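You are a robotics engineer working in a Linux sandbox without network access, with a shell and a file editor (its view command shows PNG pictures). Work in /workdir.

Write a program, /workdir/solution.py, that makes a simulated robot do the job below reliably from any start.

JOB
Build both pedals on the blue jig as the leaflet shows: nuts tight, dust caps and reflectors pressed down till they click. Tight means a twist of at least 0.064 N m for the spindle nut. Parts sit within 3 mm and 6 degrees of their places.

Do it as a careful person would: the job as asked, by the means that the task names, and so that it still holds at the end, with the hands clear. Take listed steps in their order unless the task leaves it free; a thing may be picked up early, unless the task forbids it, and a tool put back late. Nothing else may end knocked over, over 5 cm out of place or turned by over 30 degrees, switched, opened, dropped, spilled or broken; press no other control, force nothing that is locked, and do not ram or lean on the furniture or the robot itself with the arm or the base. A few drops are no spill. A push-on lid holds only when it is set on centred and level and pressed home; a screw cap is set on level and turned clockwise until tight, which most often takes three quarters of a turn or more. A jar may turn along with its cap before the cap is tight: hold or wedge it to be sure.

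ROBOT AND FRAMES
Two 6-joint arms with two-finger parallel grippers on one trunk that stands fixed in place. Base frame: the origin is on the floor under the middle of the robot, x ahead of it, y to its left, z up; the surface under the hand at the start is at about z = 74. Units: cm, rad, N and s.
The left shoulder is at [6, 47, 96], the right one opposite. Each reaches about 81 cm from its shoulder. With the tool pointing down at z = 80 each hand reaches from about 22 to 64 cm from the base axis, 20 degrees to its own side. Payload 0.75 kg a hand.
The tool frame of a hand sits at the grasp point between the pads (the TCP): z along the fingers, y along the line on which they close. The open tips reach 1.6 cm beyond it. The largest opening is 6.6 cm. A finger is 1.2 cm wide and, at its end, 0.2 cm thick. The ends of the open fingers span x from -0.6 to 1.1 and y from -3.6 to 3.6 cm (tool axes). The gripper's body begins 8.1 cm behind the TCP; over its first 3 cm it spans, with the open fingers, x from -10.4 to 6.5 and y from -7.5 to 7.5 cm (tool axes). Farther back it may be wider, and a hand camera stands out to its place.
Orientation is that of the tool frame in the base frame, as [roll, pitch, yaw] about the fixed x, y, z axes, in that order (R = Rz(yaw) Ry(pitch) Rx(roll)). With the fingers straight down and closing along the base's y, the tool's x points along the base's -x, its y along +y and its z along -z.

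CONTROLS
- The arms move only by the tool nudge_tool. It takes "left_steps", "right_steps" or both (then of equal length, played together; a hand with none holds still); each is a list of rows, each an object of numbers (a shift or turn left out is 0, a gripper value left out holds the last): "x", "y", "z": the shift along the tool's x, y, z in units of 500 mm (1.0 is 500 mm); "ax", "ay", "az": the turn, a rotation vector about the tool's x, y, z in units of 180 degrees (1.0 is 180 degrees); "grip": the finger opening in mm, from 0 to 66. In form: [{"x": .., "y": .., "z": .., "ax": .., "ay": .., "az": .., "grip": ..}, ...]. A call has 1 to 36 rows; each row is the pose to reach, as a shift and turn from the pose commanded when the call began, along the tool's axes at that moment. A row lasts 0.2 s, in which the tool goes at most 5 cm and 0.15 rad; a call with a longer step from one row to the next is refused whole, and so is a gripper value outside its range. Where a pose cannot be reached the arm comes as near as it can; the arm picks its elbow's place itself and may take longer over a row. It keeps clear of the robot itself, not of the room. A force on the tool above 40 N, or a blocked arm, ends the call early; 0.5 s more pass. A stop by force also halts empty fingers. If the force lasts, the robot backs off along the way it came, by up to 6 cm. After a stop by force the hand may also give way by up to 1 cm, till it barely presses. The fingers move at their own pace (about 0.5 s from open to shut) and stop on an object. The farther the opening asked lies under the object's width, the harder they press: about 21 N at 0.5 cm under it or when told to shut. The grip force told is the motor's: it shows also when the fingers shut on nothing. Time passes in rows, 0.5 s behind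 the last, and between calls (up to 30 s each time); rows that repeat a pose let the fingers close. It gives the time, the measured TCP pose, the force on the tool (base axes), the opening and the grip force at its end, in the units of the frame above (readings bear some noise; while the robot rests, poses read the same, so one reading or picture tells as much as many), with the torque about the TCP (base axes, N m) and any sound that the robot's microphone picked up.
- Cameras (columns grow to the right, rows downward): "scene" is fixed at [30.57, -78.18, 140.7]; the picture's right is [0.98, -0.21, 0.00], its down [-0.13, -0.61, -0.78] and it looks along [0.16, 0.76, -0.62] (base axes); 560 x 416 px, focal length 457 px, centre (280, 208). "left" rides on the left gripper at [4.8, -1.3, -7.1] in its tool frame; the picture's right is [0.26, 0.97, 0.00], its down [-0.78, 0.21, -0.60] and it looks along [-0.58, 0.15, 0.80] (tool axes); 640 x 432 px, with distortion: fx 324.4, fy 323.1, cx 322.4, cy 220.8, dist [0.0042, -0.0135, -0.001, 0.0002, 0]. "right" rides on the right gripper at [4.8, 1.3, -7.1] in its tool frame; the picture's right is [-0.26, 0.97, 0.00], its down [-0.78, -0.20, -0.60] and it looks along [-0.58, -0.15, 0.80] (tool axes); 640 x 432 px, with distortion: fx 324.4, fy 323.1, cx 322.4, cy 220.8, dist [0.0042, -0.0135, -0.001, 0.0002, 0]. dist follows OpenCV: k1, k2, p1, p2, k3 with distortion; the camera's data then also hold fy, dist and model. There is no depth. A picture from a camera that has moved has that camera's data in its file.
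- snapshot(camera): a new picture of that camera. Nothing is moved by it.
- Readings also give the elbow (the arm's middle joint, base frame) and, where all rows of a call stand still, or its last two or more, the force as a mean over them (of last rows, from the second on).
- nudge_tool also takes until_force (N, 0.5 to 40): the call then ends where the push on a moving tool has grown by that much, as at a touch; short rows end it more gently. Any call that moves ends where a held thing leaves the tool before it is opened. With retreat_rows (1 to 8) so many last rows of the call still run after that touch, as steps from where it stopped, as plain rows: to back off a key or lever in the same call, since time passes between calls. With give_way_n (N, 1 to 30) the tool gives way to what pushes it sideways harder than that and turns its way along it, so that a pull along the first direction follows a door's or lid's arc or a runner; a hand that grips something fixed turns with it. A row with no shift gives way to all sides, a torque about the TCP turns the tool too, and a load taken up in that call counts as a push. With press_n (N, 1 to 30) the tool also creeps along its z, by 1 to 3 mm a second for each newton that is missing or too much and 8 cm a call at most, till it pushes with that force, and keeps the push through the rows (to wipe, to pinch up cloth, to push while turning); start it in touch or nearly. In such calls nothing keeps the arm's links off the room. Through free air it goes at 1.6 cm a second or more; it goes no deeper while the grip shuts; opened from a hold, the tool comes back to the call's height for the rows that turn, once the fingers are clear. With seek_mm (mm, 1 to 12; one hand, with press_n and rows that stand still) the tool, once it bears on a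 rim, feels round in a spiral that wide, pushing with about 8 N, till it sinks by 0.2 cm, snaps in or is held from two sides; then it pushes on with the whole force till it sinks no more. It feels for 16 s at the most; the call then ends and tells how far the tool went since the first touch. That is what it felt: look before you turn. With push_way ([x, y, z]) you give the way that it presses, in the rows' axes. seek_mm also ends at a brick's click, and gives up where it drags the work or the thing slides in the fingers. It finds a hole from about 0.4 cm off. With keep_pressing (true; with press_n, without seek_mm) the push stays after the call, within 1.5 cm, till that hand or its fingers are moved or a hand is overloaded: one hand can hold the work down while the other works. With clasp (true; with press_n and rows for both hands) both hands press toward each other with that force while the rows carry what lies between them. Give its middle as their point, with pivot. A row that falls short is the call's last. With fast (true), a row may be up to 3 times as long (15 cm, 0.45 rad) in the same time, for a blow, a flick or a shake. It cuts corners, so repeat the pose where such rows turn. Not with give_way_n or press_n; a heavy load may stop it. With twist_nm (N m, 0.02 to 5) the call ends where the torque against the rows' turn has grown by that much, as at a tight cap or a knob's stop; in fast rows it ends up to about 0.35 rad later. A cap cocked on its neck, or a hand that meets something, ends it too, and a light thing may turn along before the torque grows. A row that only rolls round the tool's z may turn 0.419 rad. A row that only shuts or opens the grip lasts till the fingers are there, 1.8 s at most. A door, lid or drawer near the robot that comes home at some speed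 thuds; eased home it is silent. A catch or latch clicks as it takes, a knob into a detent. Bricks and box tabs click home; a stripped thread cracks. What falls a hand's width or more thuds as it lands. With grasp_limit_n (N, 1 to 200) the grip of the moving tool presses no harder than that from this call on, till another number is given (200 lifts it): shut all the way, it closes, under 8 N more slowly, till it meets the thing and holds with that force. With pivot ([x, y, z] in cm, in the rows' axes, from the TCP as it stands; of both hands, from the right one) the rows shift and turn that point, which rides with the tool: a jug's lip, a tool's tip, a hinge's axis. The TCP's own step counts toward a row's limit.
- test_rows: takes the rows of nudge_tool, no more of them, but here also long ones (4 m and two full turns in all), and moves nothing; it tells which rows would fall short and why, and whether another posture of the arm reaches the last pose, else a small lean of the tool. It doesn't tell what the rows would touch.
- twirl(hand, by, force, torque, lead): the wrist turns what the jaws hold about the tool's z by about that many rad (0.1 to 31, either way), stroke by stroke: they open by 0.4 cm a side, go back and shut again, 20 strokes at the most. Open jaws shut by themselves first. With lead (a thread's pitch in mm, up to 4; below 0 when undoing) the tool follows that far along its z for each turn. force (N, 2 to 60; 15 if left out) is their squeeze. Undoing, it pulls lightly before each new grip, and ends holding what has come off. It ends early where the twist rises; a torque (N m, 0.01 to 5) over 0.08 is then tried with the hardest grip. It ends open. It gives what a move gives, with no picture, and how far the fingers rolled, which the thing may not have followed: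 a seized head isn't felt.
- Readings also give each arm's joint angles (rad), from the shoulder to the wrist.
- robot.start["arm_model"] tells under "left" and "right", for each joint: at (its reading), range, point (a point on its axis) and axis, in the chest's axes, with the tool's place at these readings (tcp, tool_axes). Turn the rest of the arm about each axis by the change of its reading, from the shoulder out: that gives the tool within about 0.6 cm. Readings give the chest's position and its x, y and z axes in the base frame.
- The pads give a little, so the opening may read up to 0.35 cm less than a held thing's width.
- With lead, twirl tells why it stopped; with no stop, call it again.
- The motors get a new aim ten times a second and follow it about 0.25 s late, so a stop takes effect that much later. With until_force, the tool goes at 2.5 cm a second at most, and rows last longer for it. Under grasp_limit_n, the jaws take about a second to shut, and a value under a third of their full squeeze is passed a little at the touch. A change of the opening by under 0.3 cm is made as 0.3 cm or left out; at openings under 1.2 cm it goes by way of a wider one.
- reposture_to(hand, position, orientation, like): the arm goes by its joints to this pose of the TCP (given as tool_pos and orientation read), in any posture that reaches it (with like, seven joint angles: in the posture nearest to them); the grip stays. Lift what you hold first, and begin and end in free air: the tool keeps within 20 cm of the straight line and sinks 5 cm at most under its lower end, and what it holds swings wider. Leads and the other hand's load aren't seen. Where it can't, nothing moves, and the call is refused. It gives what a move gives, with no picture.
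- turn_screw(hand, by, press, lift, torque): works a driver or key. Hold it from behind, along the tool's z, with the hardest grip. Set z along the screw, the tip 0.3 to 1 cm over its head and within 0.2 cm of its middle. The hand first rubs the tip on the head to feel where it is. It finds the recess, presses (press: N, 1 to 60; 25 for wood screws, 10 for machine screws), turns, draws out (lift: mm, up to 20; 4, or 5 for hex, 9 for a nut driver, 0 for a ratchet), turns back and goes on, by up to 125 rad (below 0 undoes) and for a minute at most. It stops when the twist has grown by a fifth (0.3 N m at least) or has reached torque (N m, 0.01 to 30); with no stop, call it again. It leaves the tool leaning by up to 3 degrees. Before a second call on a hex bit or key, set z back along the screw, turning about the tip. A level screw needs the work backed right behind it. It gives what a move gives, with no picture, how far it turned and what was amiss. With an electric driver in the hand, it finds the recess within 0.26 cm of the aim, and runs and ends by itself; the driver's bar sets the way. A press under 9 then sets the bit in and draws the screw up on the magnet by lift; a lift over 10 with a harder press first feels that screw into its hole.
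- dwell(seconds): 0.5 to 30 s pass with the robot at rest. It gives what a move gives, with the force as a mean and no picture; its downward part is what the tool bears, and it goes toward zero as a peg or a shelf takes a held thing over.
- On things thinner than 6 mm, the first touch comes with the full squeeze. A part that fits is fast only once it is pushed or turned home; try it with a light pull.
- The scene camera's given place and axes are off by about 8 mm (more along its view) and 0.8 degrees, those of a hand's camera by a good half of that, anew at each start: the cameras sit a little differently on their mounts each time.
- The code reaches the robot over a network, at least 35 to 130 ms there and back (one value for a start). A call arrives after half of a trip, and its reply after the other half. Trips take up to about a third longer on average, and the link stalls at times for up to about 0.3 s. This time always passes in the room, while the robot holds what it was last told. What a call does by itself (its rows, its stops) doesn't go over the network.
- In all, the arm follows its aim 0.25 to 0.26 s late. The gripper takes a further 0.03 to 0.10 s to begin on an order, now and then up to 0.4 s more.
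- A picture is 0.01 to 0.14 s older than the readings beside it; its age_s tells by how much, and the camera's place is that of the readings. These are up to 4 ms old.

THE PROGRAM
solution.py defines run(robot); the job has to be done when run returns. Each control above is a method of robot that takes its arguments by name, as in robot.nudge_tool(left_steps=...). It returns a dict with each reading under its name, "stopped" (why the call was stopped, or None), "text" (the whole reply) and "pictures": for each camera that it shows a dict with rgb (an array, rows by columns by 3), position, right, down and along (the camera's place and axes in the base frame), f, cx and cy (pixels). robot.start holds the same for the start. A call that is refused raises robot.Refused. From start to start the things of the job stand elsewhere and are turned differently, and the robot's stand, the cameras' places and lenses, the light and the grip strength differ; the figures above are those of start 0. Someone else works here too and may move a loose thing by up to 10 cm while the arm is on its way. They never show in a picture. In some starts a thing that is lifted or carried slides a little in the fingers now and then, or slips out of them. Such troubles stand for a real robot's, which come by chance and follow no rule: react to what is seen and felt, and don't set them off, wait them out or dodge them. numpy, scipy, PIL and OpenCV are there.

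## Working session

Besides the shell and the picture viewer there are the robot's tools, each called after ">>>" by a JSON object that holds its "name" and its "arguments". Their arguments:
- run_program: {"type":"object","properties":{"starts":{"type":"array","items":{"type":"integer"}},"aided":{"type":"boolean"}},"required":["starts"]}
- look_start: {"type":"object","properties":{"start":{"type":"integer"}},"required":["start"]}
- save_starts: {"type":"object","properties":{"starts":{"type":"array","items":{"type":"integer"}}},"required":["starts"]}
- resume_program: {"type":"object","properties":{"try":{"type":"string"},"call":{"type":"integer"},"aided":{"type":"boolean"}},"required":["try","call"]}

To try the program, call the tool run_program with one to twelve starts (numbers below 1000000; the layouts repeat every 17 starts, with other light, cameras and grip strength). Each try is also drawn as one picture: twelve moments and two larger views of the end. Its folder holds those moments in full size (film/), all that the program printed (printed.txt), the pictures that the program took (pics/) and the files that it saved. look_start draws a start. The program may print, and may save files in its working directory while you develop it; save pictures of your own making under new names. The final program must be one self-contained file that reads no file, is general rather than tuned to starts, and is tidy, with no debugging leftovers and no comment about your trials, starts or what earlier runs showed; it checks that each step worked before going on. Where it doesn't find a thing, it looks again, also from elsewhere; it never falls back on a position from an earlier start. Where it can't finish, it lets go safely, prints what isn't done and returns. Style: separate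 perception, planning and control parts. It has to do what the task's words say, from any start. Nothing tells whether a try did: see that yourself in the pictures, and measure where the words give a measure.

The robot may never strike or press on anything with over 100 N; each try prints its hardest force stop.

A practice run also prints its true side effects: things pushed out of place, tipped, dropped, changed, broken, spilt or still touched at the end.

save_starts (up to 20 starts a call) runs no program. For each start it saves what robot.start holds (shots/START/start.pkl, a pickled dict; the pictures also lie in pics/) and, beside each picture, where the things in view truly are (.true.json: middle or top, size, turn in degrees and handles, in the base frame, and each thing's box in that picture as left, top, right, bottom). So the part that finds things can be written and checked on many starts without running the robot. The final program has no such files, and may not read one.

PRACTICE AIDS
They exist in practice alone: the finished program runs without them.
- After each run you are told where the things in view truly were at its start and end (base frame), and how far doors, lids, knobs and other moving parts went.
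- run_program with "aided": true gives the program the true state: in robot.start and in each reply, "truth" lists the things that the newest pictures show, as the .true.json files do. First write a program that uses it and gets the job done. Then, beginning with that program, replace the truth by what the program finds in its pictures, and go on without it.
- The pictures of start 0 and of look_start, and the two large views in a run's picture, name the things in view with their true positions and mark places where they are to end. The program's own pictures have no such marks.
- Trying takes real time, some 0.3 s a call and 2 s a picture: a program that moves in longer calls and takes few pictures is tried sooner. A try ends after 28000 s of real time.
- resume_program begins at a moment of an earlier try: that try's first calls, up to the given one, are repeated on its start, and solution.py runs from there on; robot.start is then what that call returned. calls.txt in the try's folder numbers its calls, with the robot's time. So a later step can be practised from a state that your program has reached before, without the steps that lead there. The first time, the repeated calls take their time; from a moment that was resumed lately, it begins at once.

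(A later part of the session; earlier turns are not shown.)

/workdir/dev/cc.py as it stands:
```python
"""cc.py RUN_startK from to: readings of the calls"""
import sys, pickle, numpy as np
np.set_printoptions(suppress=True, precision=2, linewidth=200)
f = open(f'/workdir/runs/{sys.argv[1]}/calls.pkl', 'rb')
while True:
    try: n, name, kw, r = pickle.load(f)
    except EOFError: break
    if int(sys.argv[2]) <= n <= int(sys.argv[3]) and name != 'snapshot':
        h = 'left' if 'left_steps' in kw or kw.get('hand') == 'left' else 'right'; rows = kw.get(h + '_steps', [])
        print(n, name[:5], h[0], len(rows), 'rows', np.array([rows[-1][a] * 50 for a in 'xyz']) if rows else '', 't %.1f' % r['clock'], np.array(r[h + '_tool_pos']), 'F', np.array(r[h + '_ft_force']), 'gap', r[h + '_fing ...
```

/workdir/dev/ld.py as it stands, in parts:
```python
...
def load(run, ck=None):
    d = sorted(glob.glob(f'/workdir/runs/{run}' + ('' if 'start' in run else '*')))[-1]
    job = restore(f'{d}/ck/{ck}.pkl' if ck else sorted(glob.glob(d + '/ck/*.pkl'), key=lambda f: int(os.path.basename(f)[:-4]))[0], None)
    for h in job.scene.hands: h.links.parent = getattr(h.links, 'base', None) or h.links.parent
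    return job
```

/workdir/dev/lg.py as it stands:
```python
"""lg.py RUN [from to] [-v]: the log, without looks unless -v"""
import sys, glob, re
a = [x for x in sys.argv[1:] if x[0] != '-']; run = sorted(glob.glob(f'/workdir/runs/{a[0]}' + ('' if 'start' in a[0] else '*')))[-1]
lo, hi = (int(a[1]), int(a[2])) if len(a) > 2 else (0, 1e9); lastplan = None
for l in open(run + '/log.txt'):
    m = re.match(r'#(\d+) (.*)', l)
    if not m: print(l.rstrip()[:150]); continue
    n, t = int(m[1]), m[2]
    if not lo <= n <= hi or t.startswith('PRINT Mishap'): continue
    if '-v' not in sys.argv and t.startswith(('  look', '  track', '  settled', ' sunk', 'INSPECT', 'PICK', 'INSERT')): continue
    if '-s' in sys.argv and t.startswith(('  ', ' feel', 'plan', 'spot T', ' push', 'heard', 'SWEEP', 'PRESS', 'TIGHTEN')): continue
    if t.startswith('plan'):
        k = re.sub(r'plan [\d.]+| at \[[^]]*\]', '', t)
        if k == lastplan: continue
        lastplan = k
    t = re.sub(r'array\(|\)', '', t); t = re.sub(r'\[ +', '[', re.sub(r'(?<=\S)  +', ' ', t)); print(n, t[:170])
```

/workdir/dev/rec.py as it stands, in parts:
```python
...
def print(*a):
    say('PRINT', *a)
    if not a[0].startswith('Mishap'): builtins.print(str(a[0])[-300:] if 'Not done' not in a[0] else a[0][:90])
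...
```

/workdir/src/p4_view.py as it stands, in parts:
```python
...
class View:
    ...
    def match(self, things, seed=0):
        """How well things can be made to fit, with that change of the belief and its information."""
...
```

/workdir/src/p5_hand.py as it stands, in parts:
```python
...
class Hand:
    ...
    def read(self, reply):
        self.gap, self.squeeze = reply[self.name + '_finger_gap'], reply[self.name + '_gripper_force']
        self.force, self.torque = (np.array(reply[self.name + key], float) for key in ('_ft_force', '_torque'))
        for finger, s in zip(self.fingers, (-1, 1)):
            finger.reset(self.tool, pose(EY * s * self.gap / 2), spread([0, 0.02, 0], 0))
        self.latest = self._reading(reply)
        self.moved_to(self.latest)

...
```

View /workdir/tmp/a.png

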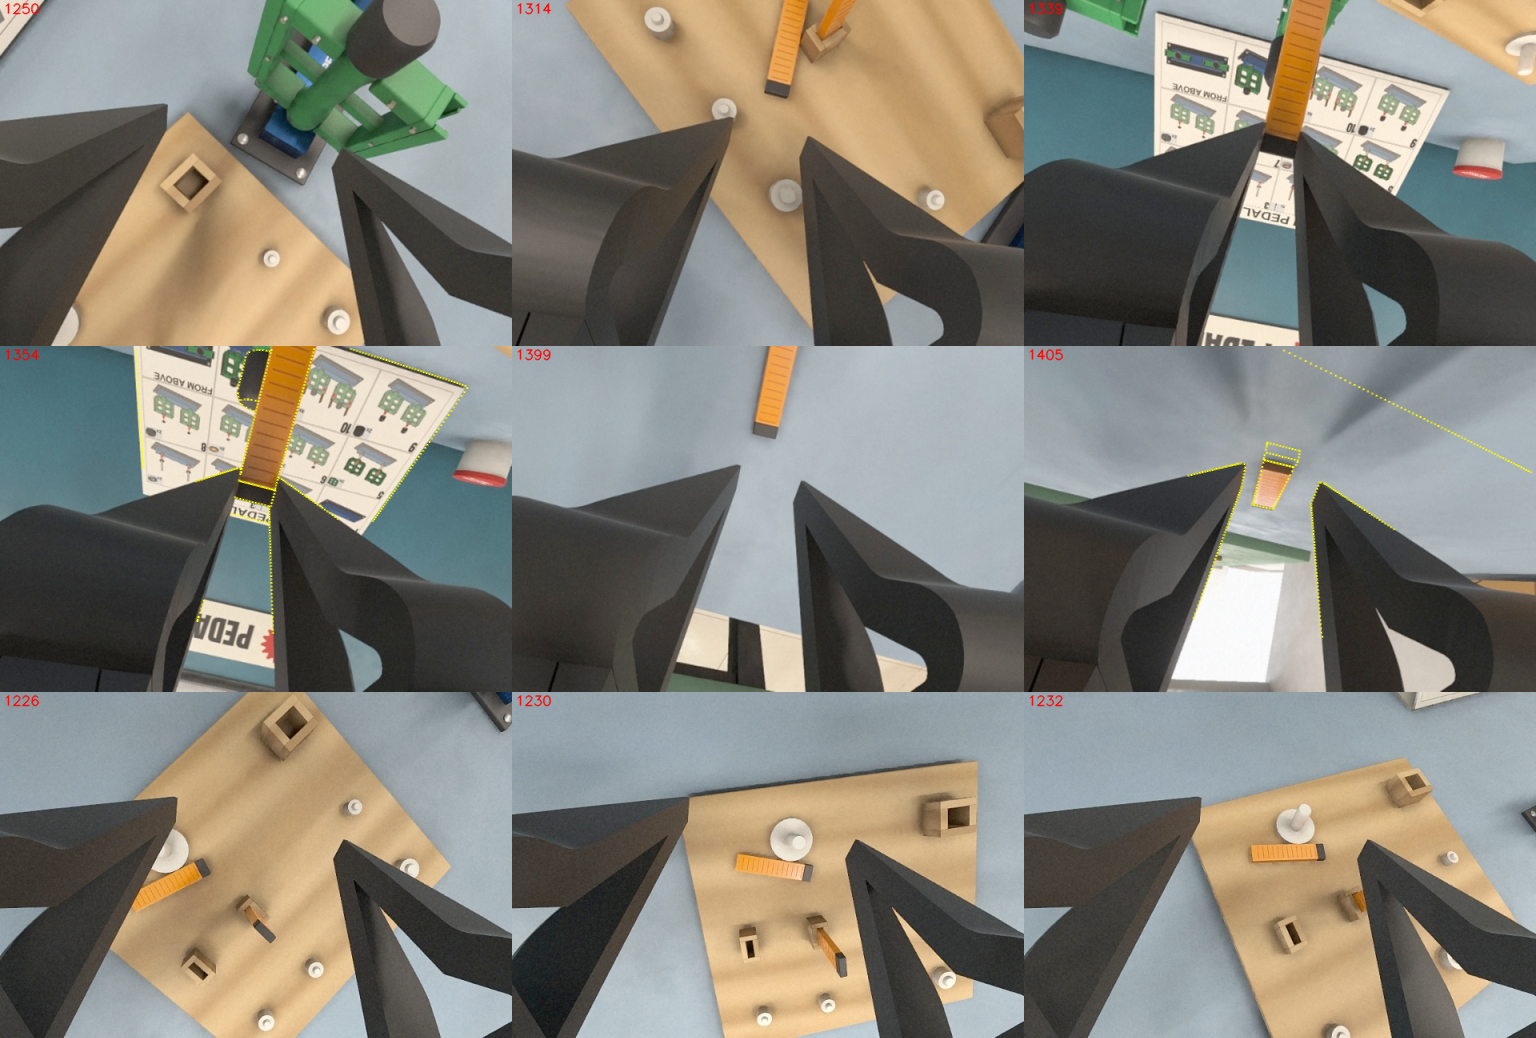

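```bash
cd /workdir; python dev/lg.py 044_start131 1205 1235 -v | grep -v "^.* plan" | cut -c1-120| head -30; python dev/cc.py 044_start131 1219 1227; python dev/lg.py 044_start129 1236 1282 -v | grep look | head -20;  python dev/cc.py 044_start129 1245 1251; python dev/lg.py 043_start117 25 50 -v | grep look
```

```text
1205   look left tray 0.92/391
1205   track reflector 0.89/73 reflector free [59.7 40. 78.5] tilt 0 yaw 87
1205 PICK left
1207   look left tray 0.89/409
1207   track reflector 0.85/92 reflector free [59.7 40.1 78.5] tilt 1 yaw 89
1209   look left tray 0.93/430
1209   track reflector 0.82/100 reflector free [59.6 40.1 78.5] tilt 1 yaw 91
1213   settled [1.2 -0.35 1.22] F [-3.1 1. 1.5]
1214   look left tray 0.91/452
1214   track reflector 0.80/131 reflector free [59.6 40. 78.5] tilt 1 yaw 85
1219   settled [-0.43 0.07 0.5 ] F [1. -0.2 -2.9]
1220   grip 0 gap 0.4 N 31.7 Fz 0.2 tz -0.1
1222   track reflector 0.64/119 ([3.67, 0.16, 5.82], [-108.8 , -107.21, 35.62]
1222   look left tray 0.06/434
1222 INSERT left
1223 STOP stopped in row 8 (left hand: the held thing left the tool; the commanded pose is now the measured one
1223 heard thud
1224 MISHAP the reflector has left the fingers
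1224 == BUILD the left pedal's reflector t=1734 cpu=257
1224 FIND reflector lost [59.6 37.6 94. ] tilt 1 yaw 90
1224 MISHAP neither hand gets there
1226   look left jig 0.86/40 tray 0.01/415
1226 spot True reflector free [63.7 43.4 75.6] tilt 90 yaw -116 ['refle 0.89/86']
1226 MISHAP no grasp takes the reflector to its place
1226 == BUILD the left pedal's reflector t=1739 cpu=261
1226 FIND reflector lost [63.7 43.4 75.6] tilt 90 yaw -116
1226 MISHAP neither hand gets there
1228   look left tray 0.01/334
1228 spot True reflector free [63.5 43.4 75.6] tilt 90 yaw 47 ['refle 0.94/92']
1228 MISHAP no grasp takes the reflector to its place
1219 nudge l 1 rows [-0.14 -0.08 -0.13] t 1726.6 [58.87 40.27 82.37] F [ 1.  -0.2 -2.9] gap 2.4 0.1  
1220 nudge l 2 rows [-0. -0. -0.] t 1727.9 [58.88 40.25 82.4 ] F [0.4 0.  0.2] gap 0.4 31.7  
1221 nudge l 6 rows [-1.91 -0.22 -2.27] t 1729.7 [58.5  39.9  84.31] F [ 0.2 -0.6 -8.2] gap 0.4 31.4  
1223 nudge l 21 rows [  2.96 -36.49  -9.85] t 1733.1 [59.1  37.91 98.  ] F [-0.2  0.   0.4] gap 0.0 25.4 thud stopped in row 8 (left hand): the held thing left the tool; 
1224 repos l 0 rows  t 1733.9 [59.06 37.82 97.86] F [ 1.5 -0.5  1.2] gap 0.0 25.4  
1225 nudge l 20 rows [3.86 1.37 9.96] t 1738.6 [61.3  38.76 87.1 ] F [-5.1 -0.1  0.7] gap 6.6 0.1  
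1227 nudge l 4 rows [-0.25 -6.55 -0.54] t 1743.8 [66.57 42.85 87.27] F [-8.  -0.5 -0.4] gap 6.6 0.0  
1237   look left tray 0.95/472
1246   look left tray 0.06/449
1250   look left jig 0.41/605 tray 0.02/149
1253   look right jig 0.42/735 tray 0.04/251
1256   look left jig 0.39/542 tray 0.04/134
1258   look left tray 0.01/291
1260   look left tray 0.01/367
1262   look left jig 0.54/498 tray 0.02/116
1264   look left jig 0.64/749 tray 0.01/124 tray 0.94/78
1266   look left jig 0.46/487 tray 0.03/212
1268   look left tray 0.02/255
1271   look right tray 0.93/322
1273   look right jig 0.88/364 tray 0.00/8 tray 0.98/126
1275   look right jig 0.44/565 tray 0.00/95 tray 0.70/7
1277   look right jig 0.58/1048 tray 0.05/196 tray 0.96/74
1279   look right jig 0.71/746 tray 0.01/67 tray 0.96/274
1281   look right jig 0.85/400 tray 0.94/385
1245 nudge l 6 rows [-1.87  0.06 -1.9 ] t 1751.3 [46.11 34.79 84.45] F [-0.1  0.3 -8.1] gap 0.39 32.6  
1247 nudge l 21 rows [ -8.59 -35.63  -5.17] t 1756.1 [54.35  7.52 98.93] F [-1.   1.9 -0.2] gap 0.0 26.1 thud stopped in row 15 (left hand): the held thing left the tool;
1248 repos l 0 rows  t 1756.8 [54.28  7.56 98.71] F [ 2.  -0.7  1.6] gap 0.0 26.2  
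1249 nudge l 20 rows [ 7.36  1.68 10.07] t 1761.5 [55.61  9.53 86.71] F [0.3 0.1 1.5] gap 6.58 0.0  
1251 nudge l 16 rows [-25.84  13.4  -43.89] t 1766.2 [ 30.64  52.87 102.54] F [ 1.8 -0.7  1.2] gap 6.58 0.0  
29   look right jig 0.95/132 tray 0.83/15 tray 0.98/178
31   look right jig 0.91/97 tray 0.67/30 tray 0.92/204
33   look right jig 0.89/76 tray 0.67/35 tray 0.93/226
38   look right jig 0.92/37 tray 0.67/56 tray 0.93/228
43   look right jig 0.96/136 tray 0.82/421
45   look right jig 0.89/213 tray 0.81/404
47   look right jig 0.84/305 tray 0.87/227
50   look left tray 0.90/316
```

```bash
cd /workdir; python dev/vs.py 044_start131 3 0.7 1222 1226 1230 129/1246 1250 1314
```

```text
(no output)
```

View /workdir/tmp/a.png

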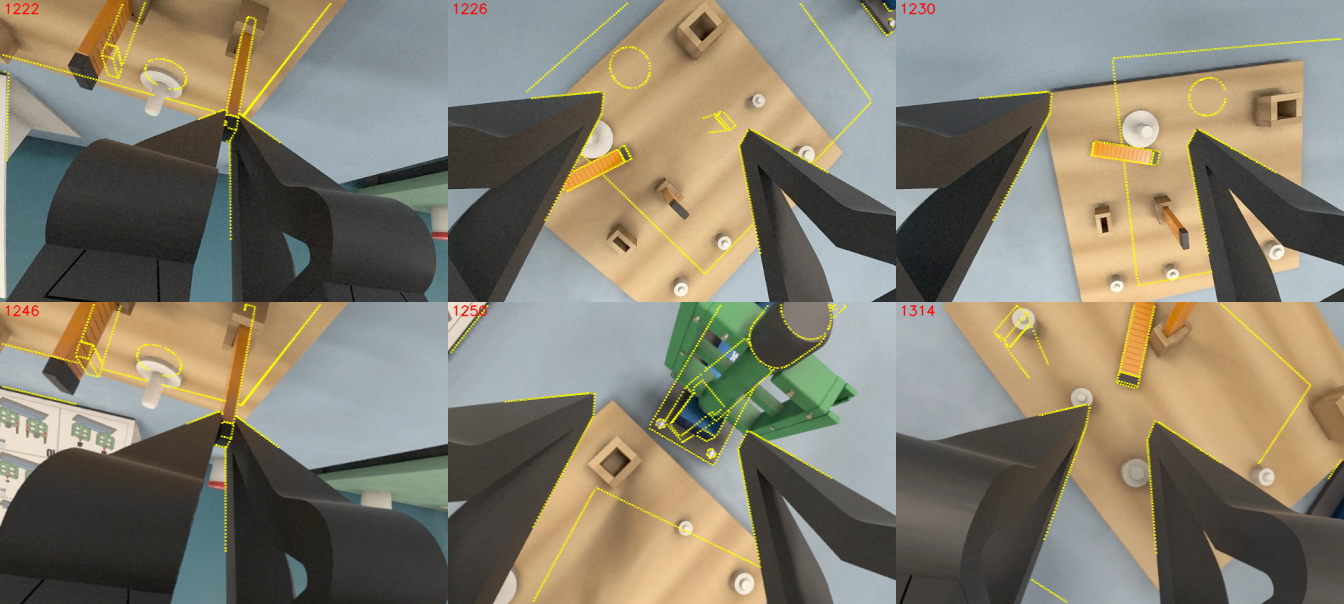

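```bash
cd /workdir; cat > dev/lifts.py <<'EOF'
import sys, glob, re, pickle, numpy as np
np.set_printoptions(suppress=True, precision=2, linewidth=200)
rows = []
for run in sorted(sum((glob.glob(f'/workdir/runs/{a}_start*') for a in sys.argv[1:]), [])):
    try: f = open(run + '/calls.pkl', 'rb')
    except OSError: continue
    calls = {}
    while True:
        try: c = pickle.load(f); calls[c[0]] = c
        except Exception: break
    L = open(run + '/log.txt').read().splitlines(); kind = None; picking = False
    for i, l in enumerate(L):
        m = re.match(r'#(\d+) (.*)', l)
        if not m: continue
        n, t = int(m[1]), m[2]
        if t.startswith('PICK'): picking = True; side = t.split()[1]
        if picking and t.startswith('  track'): kind = t.split()[1]
        if picking and t.startswith('  grip 0'):
            picking = False
            if n + 1 not in calls or side + '_ft_force' not in calls[n + 1][3]: continue
            a, b = calls[n][3], calls[n + 1][3]
            look = next((x for x in L[i + 1:i + 5] if 'look' in x), '')
            rows.append((kind, run[-12:], n, b[side + '_ft_force'][2], np.array(b[side + '_tool_pos']) - a[side + '_tool_pos'], a[side + '_ft_force'], re.findall(r'tray (\S+)', look)))
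for kind in sorted({r[0] for r in rows}):
    F = np.array([r[3] for r in rows if r[0] == kind]); D = np.array([r[4] for r in rows if r[0] == kind])
    print(kind, len(F), 'Fz', np.percentile(F, [0, 10, 50, 90, 100]), 'move', D.mean(0), D.std(0))
for r in rows:
    if r[3] < -5 or any(float(s.split('/')[0]) < 0.6 and int(s.split('/')[1]) > 100 for s in r[6]): print(*r)
EOF
python dev/lifts.py 040 041 043 044
```

```text
body 45 Fz [-4.9  -4.16 -3.5  -2.84  0.2 ] move [-0.03  0.06  2.4 ] [0.14 0.23 0.41]
cap 42 Fz [-4.1  -3.79 -2.95 -2.2   1.4 ] move [0.06 0.   2.65] [0.13 0.2  0.51]
inner 42 Fz [-4.4  -3.4  -2.85 -2.3  -1.8 ] move [0.11 0.04 2.79] [0.08 0.23 0.15]
nut 36 Fz [-3.9  -3.6  -2.95 -2.05 -1.9 ] move [0.04 0.04 2.75] [0.09 0.15 0.14]
outer 42 Fz [-3.7 -3.3 -2.7 -2.3 -1.9] move [0.09 0.05 2.76] [0.1  0.24 0.16]
reflector 54 Fz [-8.2  -3.7  -2.75 -1.83 -1.6 ] move [-0.09  0.04  2.55] [0.16 0.19 0.19]
seal 42 Fz [-4.   -3.39 -2.65 -2.1  -1.4 ] move [0.14 0.06 2.91] [0.09 0.22 0.17]
spindle 55 Fz [-4.7 -4.1 -3.6 -2.9 -0.2] move [0.09 0.07 2.79] [0.09 0.21 0.45]
washer 42 Fz [-3.6  -3.4  -2.75 -2.02 -1.3 ] move [0.03 0.03 2.64] [0.11 0.24 0.13]
reflector 044_start124 1430 -7.5 [-0.36  0.32  2.21] [2.5, 0.7, 0.3] ['0.03/328']
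reflector 044_start124 1465 -3.7 [-0.12 -0.09  2.14] [-3.5, -4.1, 18.1] ['0.02/107']
cap 044_start127 1298 -2.1 [-0.04  0.05  2.59] [-0.6, -1.6, 0.7] ['0.58/104']
reflector 044_start129 1244 -8.1 [-0.53  0.04  1.82] [1.5, -0.2, 0.2] ['0.06/449']
reflector 044_start129 1328 -2.6 [-0.24  0.1   2.38] [0.1, 0.6, 6.0] ['0.02/204']
reflector 044_start131 1220 -8.2 [-0.38 -0.35  1.91] [0.4, 0.0, 0.2] ['0.06/434']
```

```bash
cd /workdir; python dev/lg.py 044_start124 1425 1500 | grep -v "grip\|feel" | head -30; echo; python dev/lg.py 044_start127 290 345 | grep -v "grip\|feel"| head -30; python dev/lg.py 044_start127 875 895 -v | head -20; python dev/cc.py 044_start127 880 888;  python dev/lg.py 044_start127 1422 1440 -v | head -20; echo; python dev/lg.py 044_start128 985 1020 | head; python dev/lg.py 044_start128 1170 1262 | grep -v "grip"| awk 'NR<6 || NR>18' | head -30;  python dev/lg.py 044_start129 26 100 | head -30
```

```text
1432 plan 0.8 right final pt [0. 0. 5.7] skew 0 way 0 az -9 lean 42 at [39.7 -32.1 84.4] -> az 81 lean 33 at [50.1 -6.1 88.4]
1433 STOP stopped in row 21 (right hand: the held thing left the tool; the commanded pose is now the measured one
1433 heard thud
1434 MISHAP the reflector has left the fingers
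1434 == BUILD the right pedal's reflector t=1984 cpu=292
1438 FIND reflector lost [50.1 -5.7 93.9] tilt 0 yaw 174
1440 spot False reflector lost [50.1 -5.7 93.9] tilt 0 yaw 174 ['tray 0.04/148']
1442 spot False reflector lost [50.1 -5.7 93.9] tilt 0 yaw 174 ['tray 0.02/153']
1445 spot True reflector free [44.2 -21.6 76.2] tilt 91 yaw 37 ['refle 0.65/69']
1445 MISHAP no grasp takes the reflector to its place
1445 == BUILD the right pedal's reflector t=2012 cpu=302
1445 FIND reflector lost [44.2 -21.6 76.2] tilt 91 yaw 37
1448 spot True reflector free [44.3 -21.7 76.2] tilt 90 yaw 37 ['refle 0.86/77']
1448 plan 4.1 right final pt [0. 0. 5.7] skew 0 way 0 az 129 lean -42 at [46.5 -24.6 76.7] -> az 54 lean 48 at [50.7 -4. 88.3]
1450 spot True reflector free [44. -21.7 76.2] tilt 90 yaw 37 ['refle 0.83/98']
1450 plan 3.8 right final pt [0. 0. 5.7] skew 0 way 0 az 127 lean -42 at [46.2 -24.6 76.7] -> az 54 lean 48 at [50.7 -4. 88.3]
1467 plan 1.0 right final pt [0. 0. 5.7] skew 0 way 0 az 126 lean -42 at [46.6 -24.6 79. ] -> az 53 lean 47 at [50.6 -4. 88.6]
1486 PRESS right
1492  push 3 True [-2.94 -0.19 -1.12] F [-3.1 -0.2 6.3] gap 0.0
1494 heard snap
1494  push 16.0 True [-0.72 -1.22 -1.74] F [-1.4 -0.1 4.7] gap 0.0
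1498 SWEEP left

301 STOP stopped in row 6 (left hand: the held thing left the tool; the commanded pose is now the measured one
302 MISHAP the body has left the fingers
302 == BUILD the left pedal's body t=419 cpu=78
302 FIND body lost [45.5 31.3 82.4] tilt 2 yaw 4
302 MISHAP neither hand gets there
304 spot False body lost [45.4 31.3 82.4] tilt 2 yaw 4 ['body 0.48/351']
304 MISHAP neither hand gets there
306 spot False body lost [45.4 31.3 82.4] tilt 2 yaw 4 ['body 0.25/503']
306 MISHAP neither hand gets there
308 spot True body free [46.3 37.6 75.2] tilt 91 yaw 176 ['body 0.83/624']
308 plan 6.7 left final pt [0. 0. 8.65] skew 0 way 0 az -94 lean -37 at [46.7 43.3 75.7] -> az -20 lean 54 at [52.9 -1.9 88.3]
310 spot True body free [46.2 37.7 75.1] tilt 92 yaw 176 ['body 0.76/466']
310 plan 6.7 left final pt [0. 0. 8.65] skew 0 way 0 az -94 lean -38 at [46.7 43.3 75.6] -> az -20 lean 54 at [52.9 -2. 88.3]
326 plan 6.7 left final pt [0. 0. 8.65] skew 0 way 0 az -95 lean -37 at [46.5 43.5 77.8] -> az -19 lean 54 at [53. -2. 88.4]
875   grip 0 gap 1.42 N 18.5 Fz 2.4 tz -0.07
875   twist -0.120 gap 1.42 Fz 2.4 z 89.23
876   twist -0.050 gap 1.42 Fz -0.3 z 89.23
877   twist -0.040 gap 1.42 Fz -2.0 z 89.09
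878   twist -0.040 gap 1.42 Fz -1.6 z 88.97
879   twist 0.000 gap 1.42 Fz -2.1 z 88.84
879  stroke free from 12 n 40
880   grip 2.3 gap 2.32 N 0.0 Fz -0.4 tz 0.05
881   track body 0.71/490 body built [53.7 -2.1 82.2] tilt 0 yaw 13
881   look right jig 0.78/508
884   settled [-1.18 0.71 -0.61] F [-2.2 -0.8 -0.1]
885   grip 0 gap 1.39 N 18.5 Fz 1.6 tz -0.04
885   twist -0.090 gap 1.39 Fz 1.6 z 89.09
886 STOP stopped in row 2 (right hand: the force on the tool passed its limit at 40 N (the readings are from after the stop; the commanded pose is now the measured one
887 MISHAP the right arm was stopped
888   grip 2.3 gap 2.32 N 0.1 Fz -0.3 tz 0.01
889 == BUILD the left pedal's nut t=1213 cpu=193
889 TIGHTEN right
891   track body 0.91/567 body built [53.7 -2.1 82.2] tilt 0 yaw -20
891   look right jig 0.57/109 tray 0.97/126
880 nudge r 1 rows [ 0. -0.  0.] t 1202.3 [53.37 -1.53 89.16] F [-4.7 -6.6 -0.4] gap 2.32 0.0  
882 nudge r 8 rows [-0.86 -0.71 -0.04] t 1205.9 [53.93 -2.19 89.51] F [-2.2 -1.1 -0.3] gap 2.32 0.1  
883 nudge r 1 rows [0.47 0.02 0.26] t 1206.7 [53.86 -2.15 89.47] F [0.7 0.9 0.6] gap 2.32 0.0  
884 nudge r 1 rows [ 0.34 -0.03  0.14] t 1207.5 [53.61 -2.29 89.15] F [-2.2 -0.8 -0.1] gap 2.32 0.1  
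885 nudge r 1 rows [0. 0. 0.] t 1208.9 [53.64 -2.38 89.09] F [-2.2 -1.9  1.6] gap 1.39 18.5  
886 nudge r 2 rows [-0.69  0.45 -0.25] t 1210.0 [53.84 -2.11 89.51] F [ 0.9  0.6 -0.4] gap 1.24 18.4  stopped in row 2 (right hand): the force on the tool passed 
887 repos r 0 rows  t 1210.9 [53.82 -2.18 89.37] F [-0.1  1.6 -1.1] gap 1.22 18.1  
888 nudge r 1 rows [-0.  0.  0.] t 1211.7 [53.84 -2.38 89.29] F [-2.7 -1.6 -0.3] gap 2.32 0.1  
1422   track body 0.89/496 body built [53.6 -2.2 82.2] tilt 0 yaw 30
1422   look left jig 0.79/222 tray 0.90/118
1422 PRESS left
1424   grip 0 gap 0.0 N 25.6 Fz 0.9 tz -0.05
1425   track body 0.81/337 body built [53.5 -2.2 82.2] tilt 0 yaw 30
1425   look left jig 0.82/487 tray 0.88/24
1427   track body 0.75/534 body built [53.5 -2.2 82.2] tilt 0 yaw 30
1427   look left jig 0.77/370 tray 0.85/27
1428  push 3 True [-3.3 0.83 -4.11] F [-2.6 3.7 6.7] gap 0.0
1429  push 16.0 True [-3.2 0.6 -4.1] F [-2.3 3.4 5.9] gap 0.0
1430  push 24.0 True [-3.21 0.16 -4.18] F [0.7 2. 7.8] gap 0.0
1431 STOP stopped in row 10 (left hand: the force on the tool passed its limit at 41 N (the readings are from after the stop; the commanded pose is now the measured one
1432  push 32.0 False [-4.87 -2.37 -2.39] F [-2.2 0.4 -0.3] gap 0.0
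1436   track body 0.66/589 body built [53.5 -2.2 82.2] tilt 0 yaw 30
1436   look right jig 0.78/161
1436 == BUILD the left pedal's reflector t=1989 cpu=275
1436 plan 1.0 left final pt [0. 0. 5.7] skew 0 way 0 az 1 lean 42 at [41.4 22.6 82.1] -> az -60 lean 42 at [49.6 -3.9 88.5]
1437 INSPECT left
1439   look left jig 0.87/112 tray 0.93/349
1439   track reflector 0.91/79 reflector free [41.8 22.6 78.4] tilt 0 yaw 91

998 STOP stopped in row 1 (left hand: the force on the tool passed its limit at 40 N (the readings are from after the stop; the commanded pose is now the measured one
999   grip 0 gap 3.26 N 0.0 Fz 1.9 tz 0.03
1000   grip 4.0 gap 3.86 N 0.0 Fz 1.4 tz -0.09
1000 MISHAP the fingers missed the cap
1001 == BUILD the left pedal's cap t=1433 cpu=228
1001 plan 7.2 left final pt [0. 0. 1.1] skew 0 way 0 az -57 lean 43 at [49.6 12. 76.6] -> az -40 lean 26 at [53.6 8.1 88.7]
1003 spot True cap free [50.1 11.6 75.5] tilt 23 yaw 2 ['cap 0.87/78']
1003 plan 7.1 left final pt [0. 0. 1.1] skew 0 way 0 az 21 lean -36 at [49.4 11.3 76.3] -> az -20 lean -33 at [53.1 8.2 88.3]
1019   grip 0 gap 2.47 N 21.0 Fz -0.4 tz -0.06
1175  feel [-1.47 -0.69] h 8.75 up -0.03 F [-0.5 -0.8 1.5]
1178  feel [-2.73 0.49] h 7.93 up 0.01 F [-2.2 0.7 8. ]
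1181  feel [-2.68 0.79] h 7.99 up 0.00 F [0.1 -1.3 4.6]
1184  feel [-2.47 0.68] h 8.06 up 0.01 F [-0.4 -1.8 5. ]
1187  feel [-2.42 0.57] h 8.11 up 0.00 F [-1.9 -0.9 4.2]
1234  feel [-0.98 0.17] h 6.00 up 0.01 F [-3.4 2.4 3.9]
1235 MISHAP the reflector does not go in
1235 == BUILD the left pedal's reflector t=1745 cpu=300
1235 plan 0.4 left final pt [0. 0. 5.7] skew 0 way 0 az -11 lean 41 at [53.7 3.6 94.2] -> az -14 lean 44 at [52.9 3.9 88.4]
1241  feel [-2.4 1.17] h 8.55 up -0.03 F [0.3 -1. 1.9]
1243  feel [-2.58 0.96] h 8.38 up 0.03 F [-0.6 -0.7 4.6]
1250  feel [-1.68 0.28] h 3.52 up 0.03 F [0.8 -0.1 1.9]
1254 PRESS left
1260  push 3 True [-0.2 1.09 0.07] F [0.9 -2.2 6. ] gap 0.0
1261 heard snap
1261  push 16.0 True [-1.61 1.05 -1.51] F [-2.2 3.1 5.6] gap 0.0
1262 == BUILD the right pedal's reflector t=1777 cpu=307
1262 plan 1.1 right final pt [0. 0. 5.7] skew 0 way 0 az -4 lean 42 at [52.2 -31.9 82.2] -> az -6 lean 42 at [52.8 -9.8 88.4]
27 spot True body free [67.8 -41.8 79.7] tilt 0 yaw 48 ['body 0.82/383']
27 spot True cap free [38.4 -34.3 75. ] tilt 0 yaw -0 ['body 0.82/383']
27 spot True body free [49.9 12.8 76.7] tilt 108 yaw 3 ['body 0.82/383']
27 spot True cap free [70.1 31. 75. ] tilt 0 yaw -3 ['body 0.82/383']
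27 jig [54.41 -3.88 74. ] leaflet [75.63 5.63 74. ]
27 == FORWARD the left pedal's body
27 plan 34.0 right REST pt [0. 0. 8.65] skew 0 way 0 az 70 lean 41 at [50.4 8.3 75.1] -> az 120 lean -68 at [33.9 0.1 83.2]
30 spot False body lost [49.9 12.8 76.7] tilt 108 yaw 3 ['body 0.54/540']
30 MISHAP the body is no longer there
30 == FORWARD the left pedal's body
30 FIND body lost [49.9 12.8 76.7] tilt 108 yaw 3
33 spot True body free [49.9 12.8 76.7] tilt 109 yaw 3 ['body 0.66/589']
33 plan 33.8 right REST pt [0. 0. 8.65] skew 0 way 0 az 71 lean 42 at [50.4 8.3 75.1] -> az 120 lean -68 at [33.9 0.1 83.2]
36 spot True body free [49.9 13. 76.7] tilt 109 yaw 4 ['body 0.58/525']
45 MISHAP the body is no longer there
46 == FORWARD the left pedal's body
46 FIND body lost [49.9 12.9 76.8] tilt 109 yaw 4
48 spot True body free [50.3 13.4 77.2] tilt 68 yaw -173 ['body 0.83/454']
48 plan 23.8 left REST pt [0. 0. 8.65] skew 0 way 0 az -72 lean -21 at [49.2 18.4 79.9] -> az 60 lean 47 at [47.7 47.5 84.1]
51 spot True body free [50.2 13.5 77.1] tilt 69 yaw -172 ['body 0.79/487']
51 plan 23.8 left REST pt [0. 0. 8.65] skew 0 way 0 az -73 lean -22 at [49.1 18.5 79.7] -> az 60 lean 47 at [47.7 47.5 84.1]
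65   grip 0 gap 0.0 N 25.8 Fz 0.9 tz 0.0
66   grip 3.4 gap 3.4 N 0.1 Fz 0.2 tz -0.01
66 MISHAP the fingers missed the body
67 == FORWARD the left pedal's body
67 == FORWARD the right pedal's body
67 == FORWARD the left pedal's cap
67 == FORWARD the right pedal's cap
67 == BUILD the left pedal's spindle t=149 cpu=54
67 plan 4.1 left final pt [0. 0. 4.2] skew 0 way 0 az -18 lean 35 at [54.9 17.6 80.2] -> az -20 lean 35 at [54.4 2.9 80.5]
```

```bash
cd /workdir; python dev/st.py 044; ls runs/044_start127 | head -20; tail -5 runs/044_start127/printed.txt; head -5 runs/044_start127/calls.txt
```

```text
                  122        123        124        125        126        127        128        129        130        131
explore          36/0       37/0       37/0       37/0       37/0       38/0       38/0       36/0       37/0       37/0
fwd               0/0        0/0        0/0   147/0!!!       73/0        0/0        0/0   112/0!!!        0/0       84/0
spindle l        62/3       69/3       58/2       58/4       39/2       65/3       59/2       37/2       51/2       44/2
spindle r    206/17!!       38/2       41/2       41/2       42/2       46/3       44/2       44/3       46/2       46/2
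seal l           81/2       63/2       75/3       64/2       73/2       68/2       58/2       59/2       54/2       53/2
seal r           49/2       80/2       68/2       53/3       53/2       58/2       75/2       87/2       63/2       57/2
inner b l        49/2       53/2       60/2       48/2       66/2       57/2       56/2       57/2       55/2       48/2
inner b r        50/2       55/3       53/2       54/2       57/2       53/3       55/2       48/2       57/2       63/2
body l           59/2       52/3       79/4      118/9       94/4   107/3!!!       52/2       59/2       63/3       48/2
sweep            13/0      120/0       69/0       13/0       62/0      131/5       76/0   200/19!!       54/0           
body r           55/2       57/2       65/2       58/2       97/4       66/3       59/2       60/3       68/2       67/2
outer b l        46/2       48/2       64/3       46/3       46/2       51/3       59/4       50/3       49/5       45/3
outer b r        44/2       46/3       43/2       56/4       60/6       48/3       49/3       40/2       49/2       58/3
washer l         39/2       49/4       69/7       45/2       52/2       44/2       48/3       49/3       43/2       60/4
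washer r         40/2       45/3       48/3       40/3       50/2       52/3       56/3       43/2       54/3       45/2
nut l            56/5       58/3       70/7       54/5       46/3       54/3       49/3       47/3       60/3       60/3
tighten         291/0      588/0      668/0      590/0      647/0     866/0!      572/0      686/0      711/0      701/0
nut r         74/0!!!       65/5       53/3       58/3       69/5       47/3       51/5       43/3       58/3       49/3
cap l                       49/3       57/4       51/2       49/2       58/3      88/2!       55/4       75/5       47/2
press                       92/0       96/0       17/0      101/0      109/0       94/0       39/0       94/0       39/0
cap r                       47/2      104/2     47/0!!       49/2       40/2       62/6       37/2       46/3       48/2
reflect l                  106/6      102/6                  92/4       51/2    161/25!   125/0!!!      123/8    50/0!!!
reflect r                  105/7    166/5!!                  88/4       87/5      108/8                 103/5           
calls.pkl
calls.txt
ck
film
film.png
log.txt
pics
printed.txt
solution.py
v
Both pedals are built.
1 3.5 s nudge_tool
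2 6.9 s nudge_tool
3 9.8 s nudge_tool
4 9.9 s snapshot
5 12.4 s nudge_tool
```

```bash
cd /workdir; for s in 123 124 126 127 128 130; do echo "== $s"; python dev/lg.py 044_start$s 1000 2000 | grep -E "push|snap|BUILD.*(cap|refl)" | sed -E 's/ t=.*//; s/gap 0.0//; s/ F \[.*//; s/== BUILD the (left|right) pedal.s /\n\1 /' | tr '\n' ' ' | sed -E 's/[0-9]+ +(left|right) /\n\1 /g; s/ [0-9]{4} / /g; s/True //g'; echo; done
```

```text
== 123
1042  push 3 [1.35 0.88 0.94] heard snap  push 16.0 [1.32 1.79 -0.09] 
right cap  push 3 [0.61 2.13 1.44] heard snap  push 16.0 [-0.6 1.26 0.51] 
left reflector  push 3 [1.56 1.17 -0.26] heard snap  push 16.0 [0.26 2.34 -1.18] 
left reflector  push 3 [-1.43 -0.21 -1.06] heard snap  push 16.0 [-2.81 0.13 -2.84] 
right reflector  push 3 [-0.67 0. 0.72] heard snap  push 16.0 [-0.82 -0.15 -0.56] 
right reflector  push 3 [-1.11 0.19 -0.18] heard snap  push 16.0 [-1.29 1.64 -2.04] 
== 124

left cap  push 3 [1.2 -0.4 1.84]  push 16.0 [0.67 -0.01 1.72] heard snap  push 24.0 [0.44 0.43 0.39] 
right cap  push 3 [0.84 -1.06 1.3 ] heard snap  push 16.0 [0.85 -0.93 0.01] 
left reflector  push 3 [-0.07 -0.04 1.2 ] heard snap  push 16.0 [0.92 -0.26 -0.12] 
left reflector  push 3 [1.04 0.6 -0.25] heard snap  push 16.0 [1.25 1.08 -1.56] 
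right reflector  push 3 [0.32 0.02 -0.09] heard snap  push 16.0 [0.13 -0.09 -1.34] 
right reflector 
right reflector 
right reflector  push 3 [-2.94 -0.19 -1.12] heard snap  push 16.0 [-0.72 -1.22 -1.74] 
== 126

left cap  push 3 [0.14 -1.1 1.42] heard snap  push 16.0 [-0.41 -1.08 -0.11] 
right cap  push 3 [0.82 0.51 2.02] heard snap  push 16.0 [0.62 -0.07 1.01] 
left reflector  push 3 [-0.86 -0.65 0.32] heard snap  push 16.0 [-1.29 -0.29 -1.3 ] 
left reflector  push 3 [-0.57 0.38 -0.65] heard snap  push 16.0 [0.43 0.08 -1.77] 
right reflector  push 3 [0.24 -1.2 -0.07] heard snap  push 16.0 [0.02 -1.47 -1.47] 
right reflector  push 3 [0.19 0. 0.44] heard snap  push 16.0 [-0.39 -0.08 -1.04] 
== 127

left cap  push 3 [1.25 0.73 1.46]  push 16.0 [1.05 -0.5 1.4 ] heard snap  push 24.0 [0.44 -0.96 0.48] 
right cap  push 3 [1.23 -1.53 1.09]  push 16.0 [0.2 -0.95 1.07] heard snap  push 24.0 [-0.04 -0.95 0.08] 
left reflector  push 3 [-3.3 0.83 -4.11]  push 16.0 [-3.2 0.6 -4.1]  push 24.0 [-3.21 0.16 -4.18]  push 32.0 False [-4.87 -2.37 -2.39] 
left reflector  push 3 [-0.59 1.74 -1.11] heard snap  push 16.0 [-0.78 2.14 -2.1 ] 
right reflector  push 3 [-0.52 0.28 -0.56] heard snap  push 16.0 [-1.11 0.01 -1.71] 
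right reflector  push 3 [1.58 0.1 0.27] heard snap  push 16.0 [0.76 -0.54 -1.47] 
== 128

left cap  push 3 [-0.48 0.61 1.12] heard snap  push 16.0 [-1.8 0.56 -0.24] 
right cap  push 3 [0.88 0.18 1.3 ]  push 16.0 [0.37 -0.04 1.21] heard snap  push 24.0 [0.35 0.59 -0.12] 
left reflector  push 3 [-0.99 1.57 -0.18] heard snap  push 16.0 [-1.66 2.12 -1.66] 
left reflector 
left reflector  push 3 [-0.2 1.09 0.07] heard snap  push 16.0 [-1.61 1.05 -1.51] 
right reflector  push 3 [-1.39 2.7 0.22] heard snap  push 16.0 [-1.45 1.48 -1.9 ] 
right reflector  push 3 [-0.37 0.75 0.05] heard snap  push 16.0 [-1.01 -0.43 -0.72] 
== 130

left cap  push 3 [1.64 2.33 1.52] heard snap  push 16.0 [0.9 2.97 0.51] 
right cap  push 3 [0.45 0.31 2.2 ] heard snap  push 16.0 [0.07 -0.09 1.09] 
left reflector  push 3 [3.05 -0.23 -0.15] heard snap  push 16.0 [1.83 1.35 -0.14] 
left reflector  push 3 [0.46 -0.53 -0.42] heard snap  push 16.0 [0.01 0.1 -2.7 ] 
right reflector  push 3 [0.02 -0.98 0.87] heard snap  push 16.0 [-0.31 -1. -0.46] 
right reflector  push 3 [1.91 -2.08 0.85] heard snap  push 16.0 [-0.08 -0.28 -1.43] 
```

```bash
cd /workdir; python dev/lg.py 044_start122 100 190 | cut -c1-100 | grep -v plan | head -30; python dev/vs.py 044_start122 4 3 r104:260,0,128,110 r106:260,0,128,110 r108:240,0,128,110 r116:250,0,128,110 r118:250,0,128,110 r126: r150: r170:
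```

```text
101 spot True spindle free [46.7 -16.4 76.2] tilt 79 yaw -163 ['spind 0.67/171']
104 spot True spindle free [46.8 -16.5 76.1] tilt 80 yaw -165 ['spind 0.72/242']
114   grip 0 gap 1.06 N 26.3 Fz 1.8 tz 0.03
122  feel [-0.5 -1.16] h 2.13 up 0.00 F [-0.4 0. 1. ]
125  feel [0.82 1.4 ] h 0.88 up 0.00 F [-4.4 -3.9 9.6]
128  feel [1.06 1.07] h 0.84 up 0.00 F [-2.5 -2.2 5.9]
131  feel [0.18 0.39] h 0.67 up 0.00 F [-4.4 -1.7 8.5]
134  feel [0.44 -0.02] h 0.64 up 0.00 F [-4. -2.9 9.2]
137  feel [0.03 -0.22] h 0.63 up 0.00 F [-3.6 -2.7 7.6]
140  feel [-0.12 0.04] h 0.62 up 0.00 F [-3.5 -4.2 7.9]
143  feel [0.07 0.31] h 0.61 up 0.00 F [-4.4 -3.8 6. ]
146  feel [0.12 0.24] h 0.59 up 0.00 F [-3.1 -3.5 7. ]
149  feel [0.64 0.06] h 0.58 up 0.00 F [-4.3 -3.7 5.6]
152  feel [-0.16 -0.52] h 0.58 up 0.00 F [-2.4 -3.7 7. ]
155  feel [-0.02 -0.76] h 0.62 up 0.00 F [-2.9 -2.1 6.3]
158  feel [0.34 -0.16] h 0.59 up 0.00 F [-3.9 -4.2 7. ]
161  feel [0.43 0.08] h 0.59 up 0.00 F [-5.2 -3. 8.2]
164  feel [0.25 -0.4 ] h 0.56 up 0.00 F [0.5 -2.6 4.4]
167  feel [0.57 -0.18] h 0.63 up 0.00 F [-4.6 -1.8 8.3]
172  feel [-0.12 -0.81] h 0.09 up 0.00 F [-0.7 -2.4 4.2]
174   grip 2.12 gap 2.09 N 0.1 Fz -2.0 tz 0.01
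176 == BUILD the left pedal's seal t=305 cpu=70
```

```bash
cd /workdir; python dev/vs.py 044_start122 4 2.5 r104:240,0,150,150 r106: r108: r116: r118: r122:240,60,150,150 r150: r170:
```

```text
(no output)
```

View /workdir/tmp/a.png

```text
read_image /workdir/tmp/a.png failed: ret.returncode=1, ret.stderr=b'convert: the picture is 6400x2160 pixels; each side may be at most 4096\n'
```

```bash
cd /workdir; python dev/vs.py 044_start122 4 2.5 r104:240,0,150,150 r106 r108 r116 r118 r122:240,60,150,150 r150 r170
```

```text
(no output)
```

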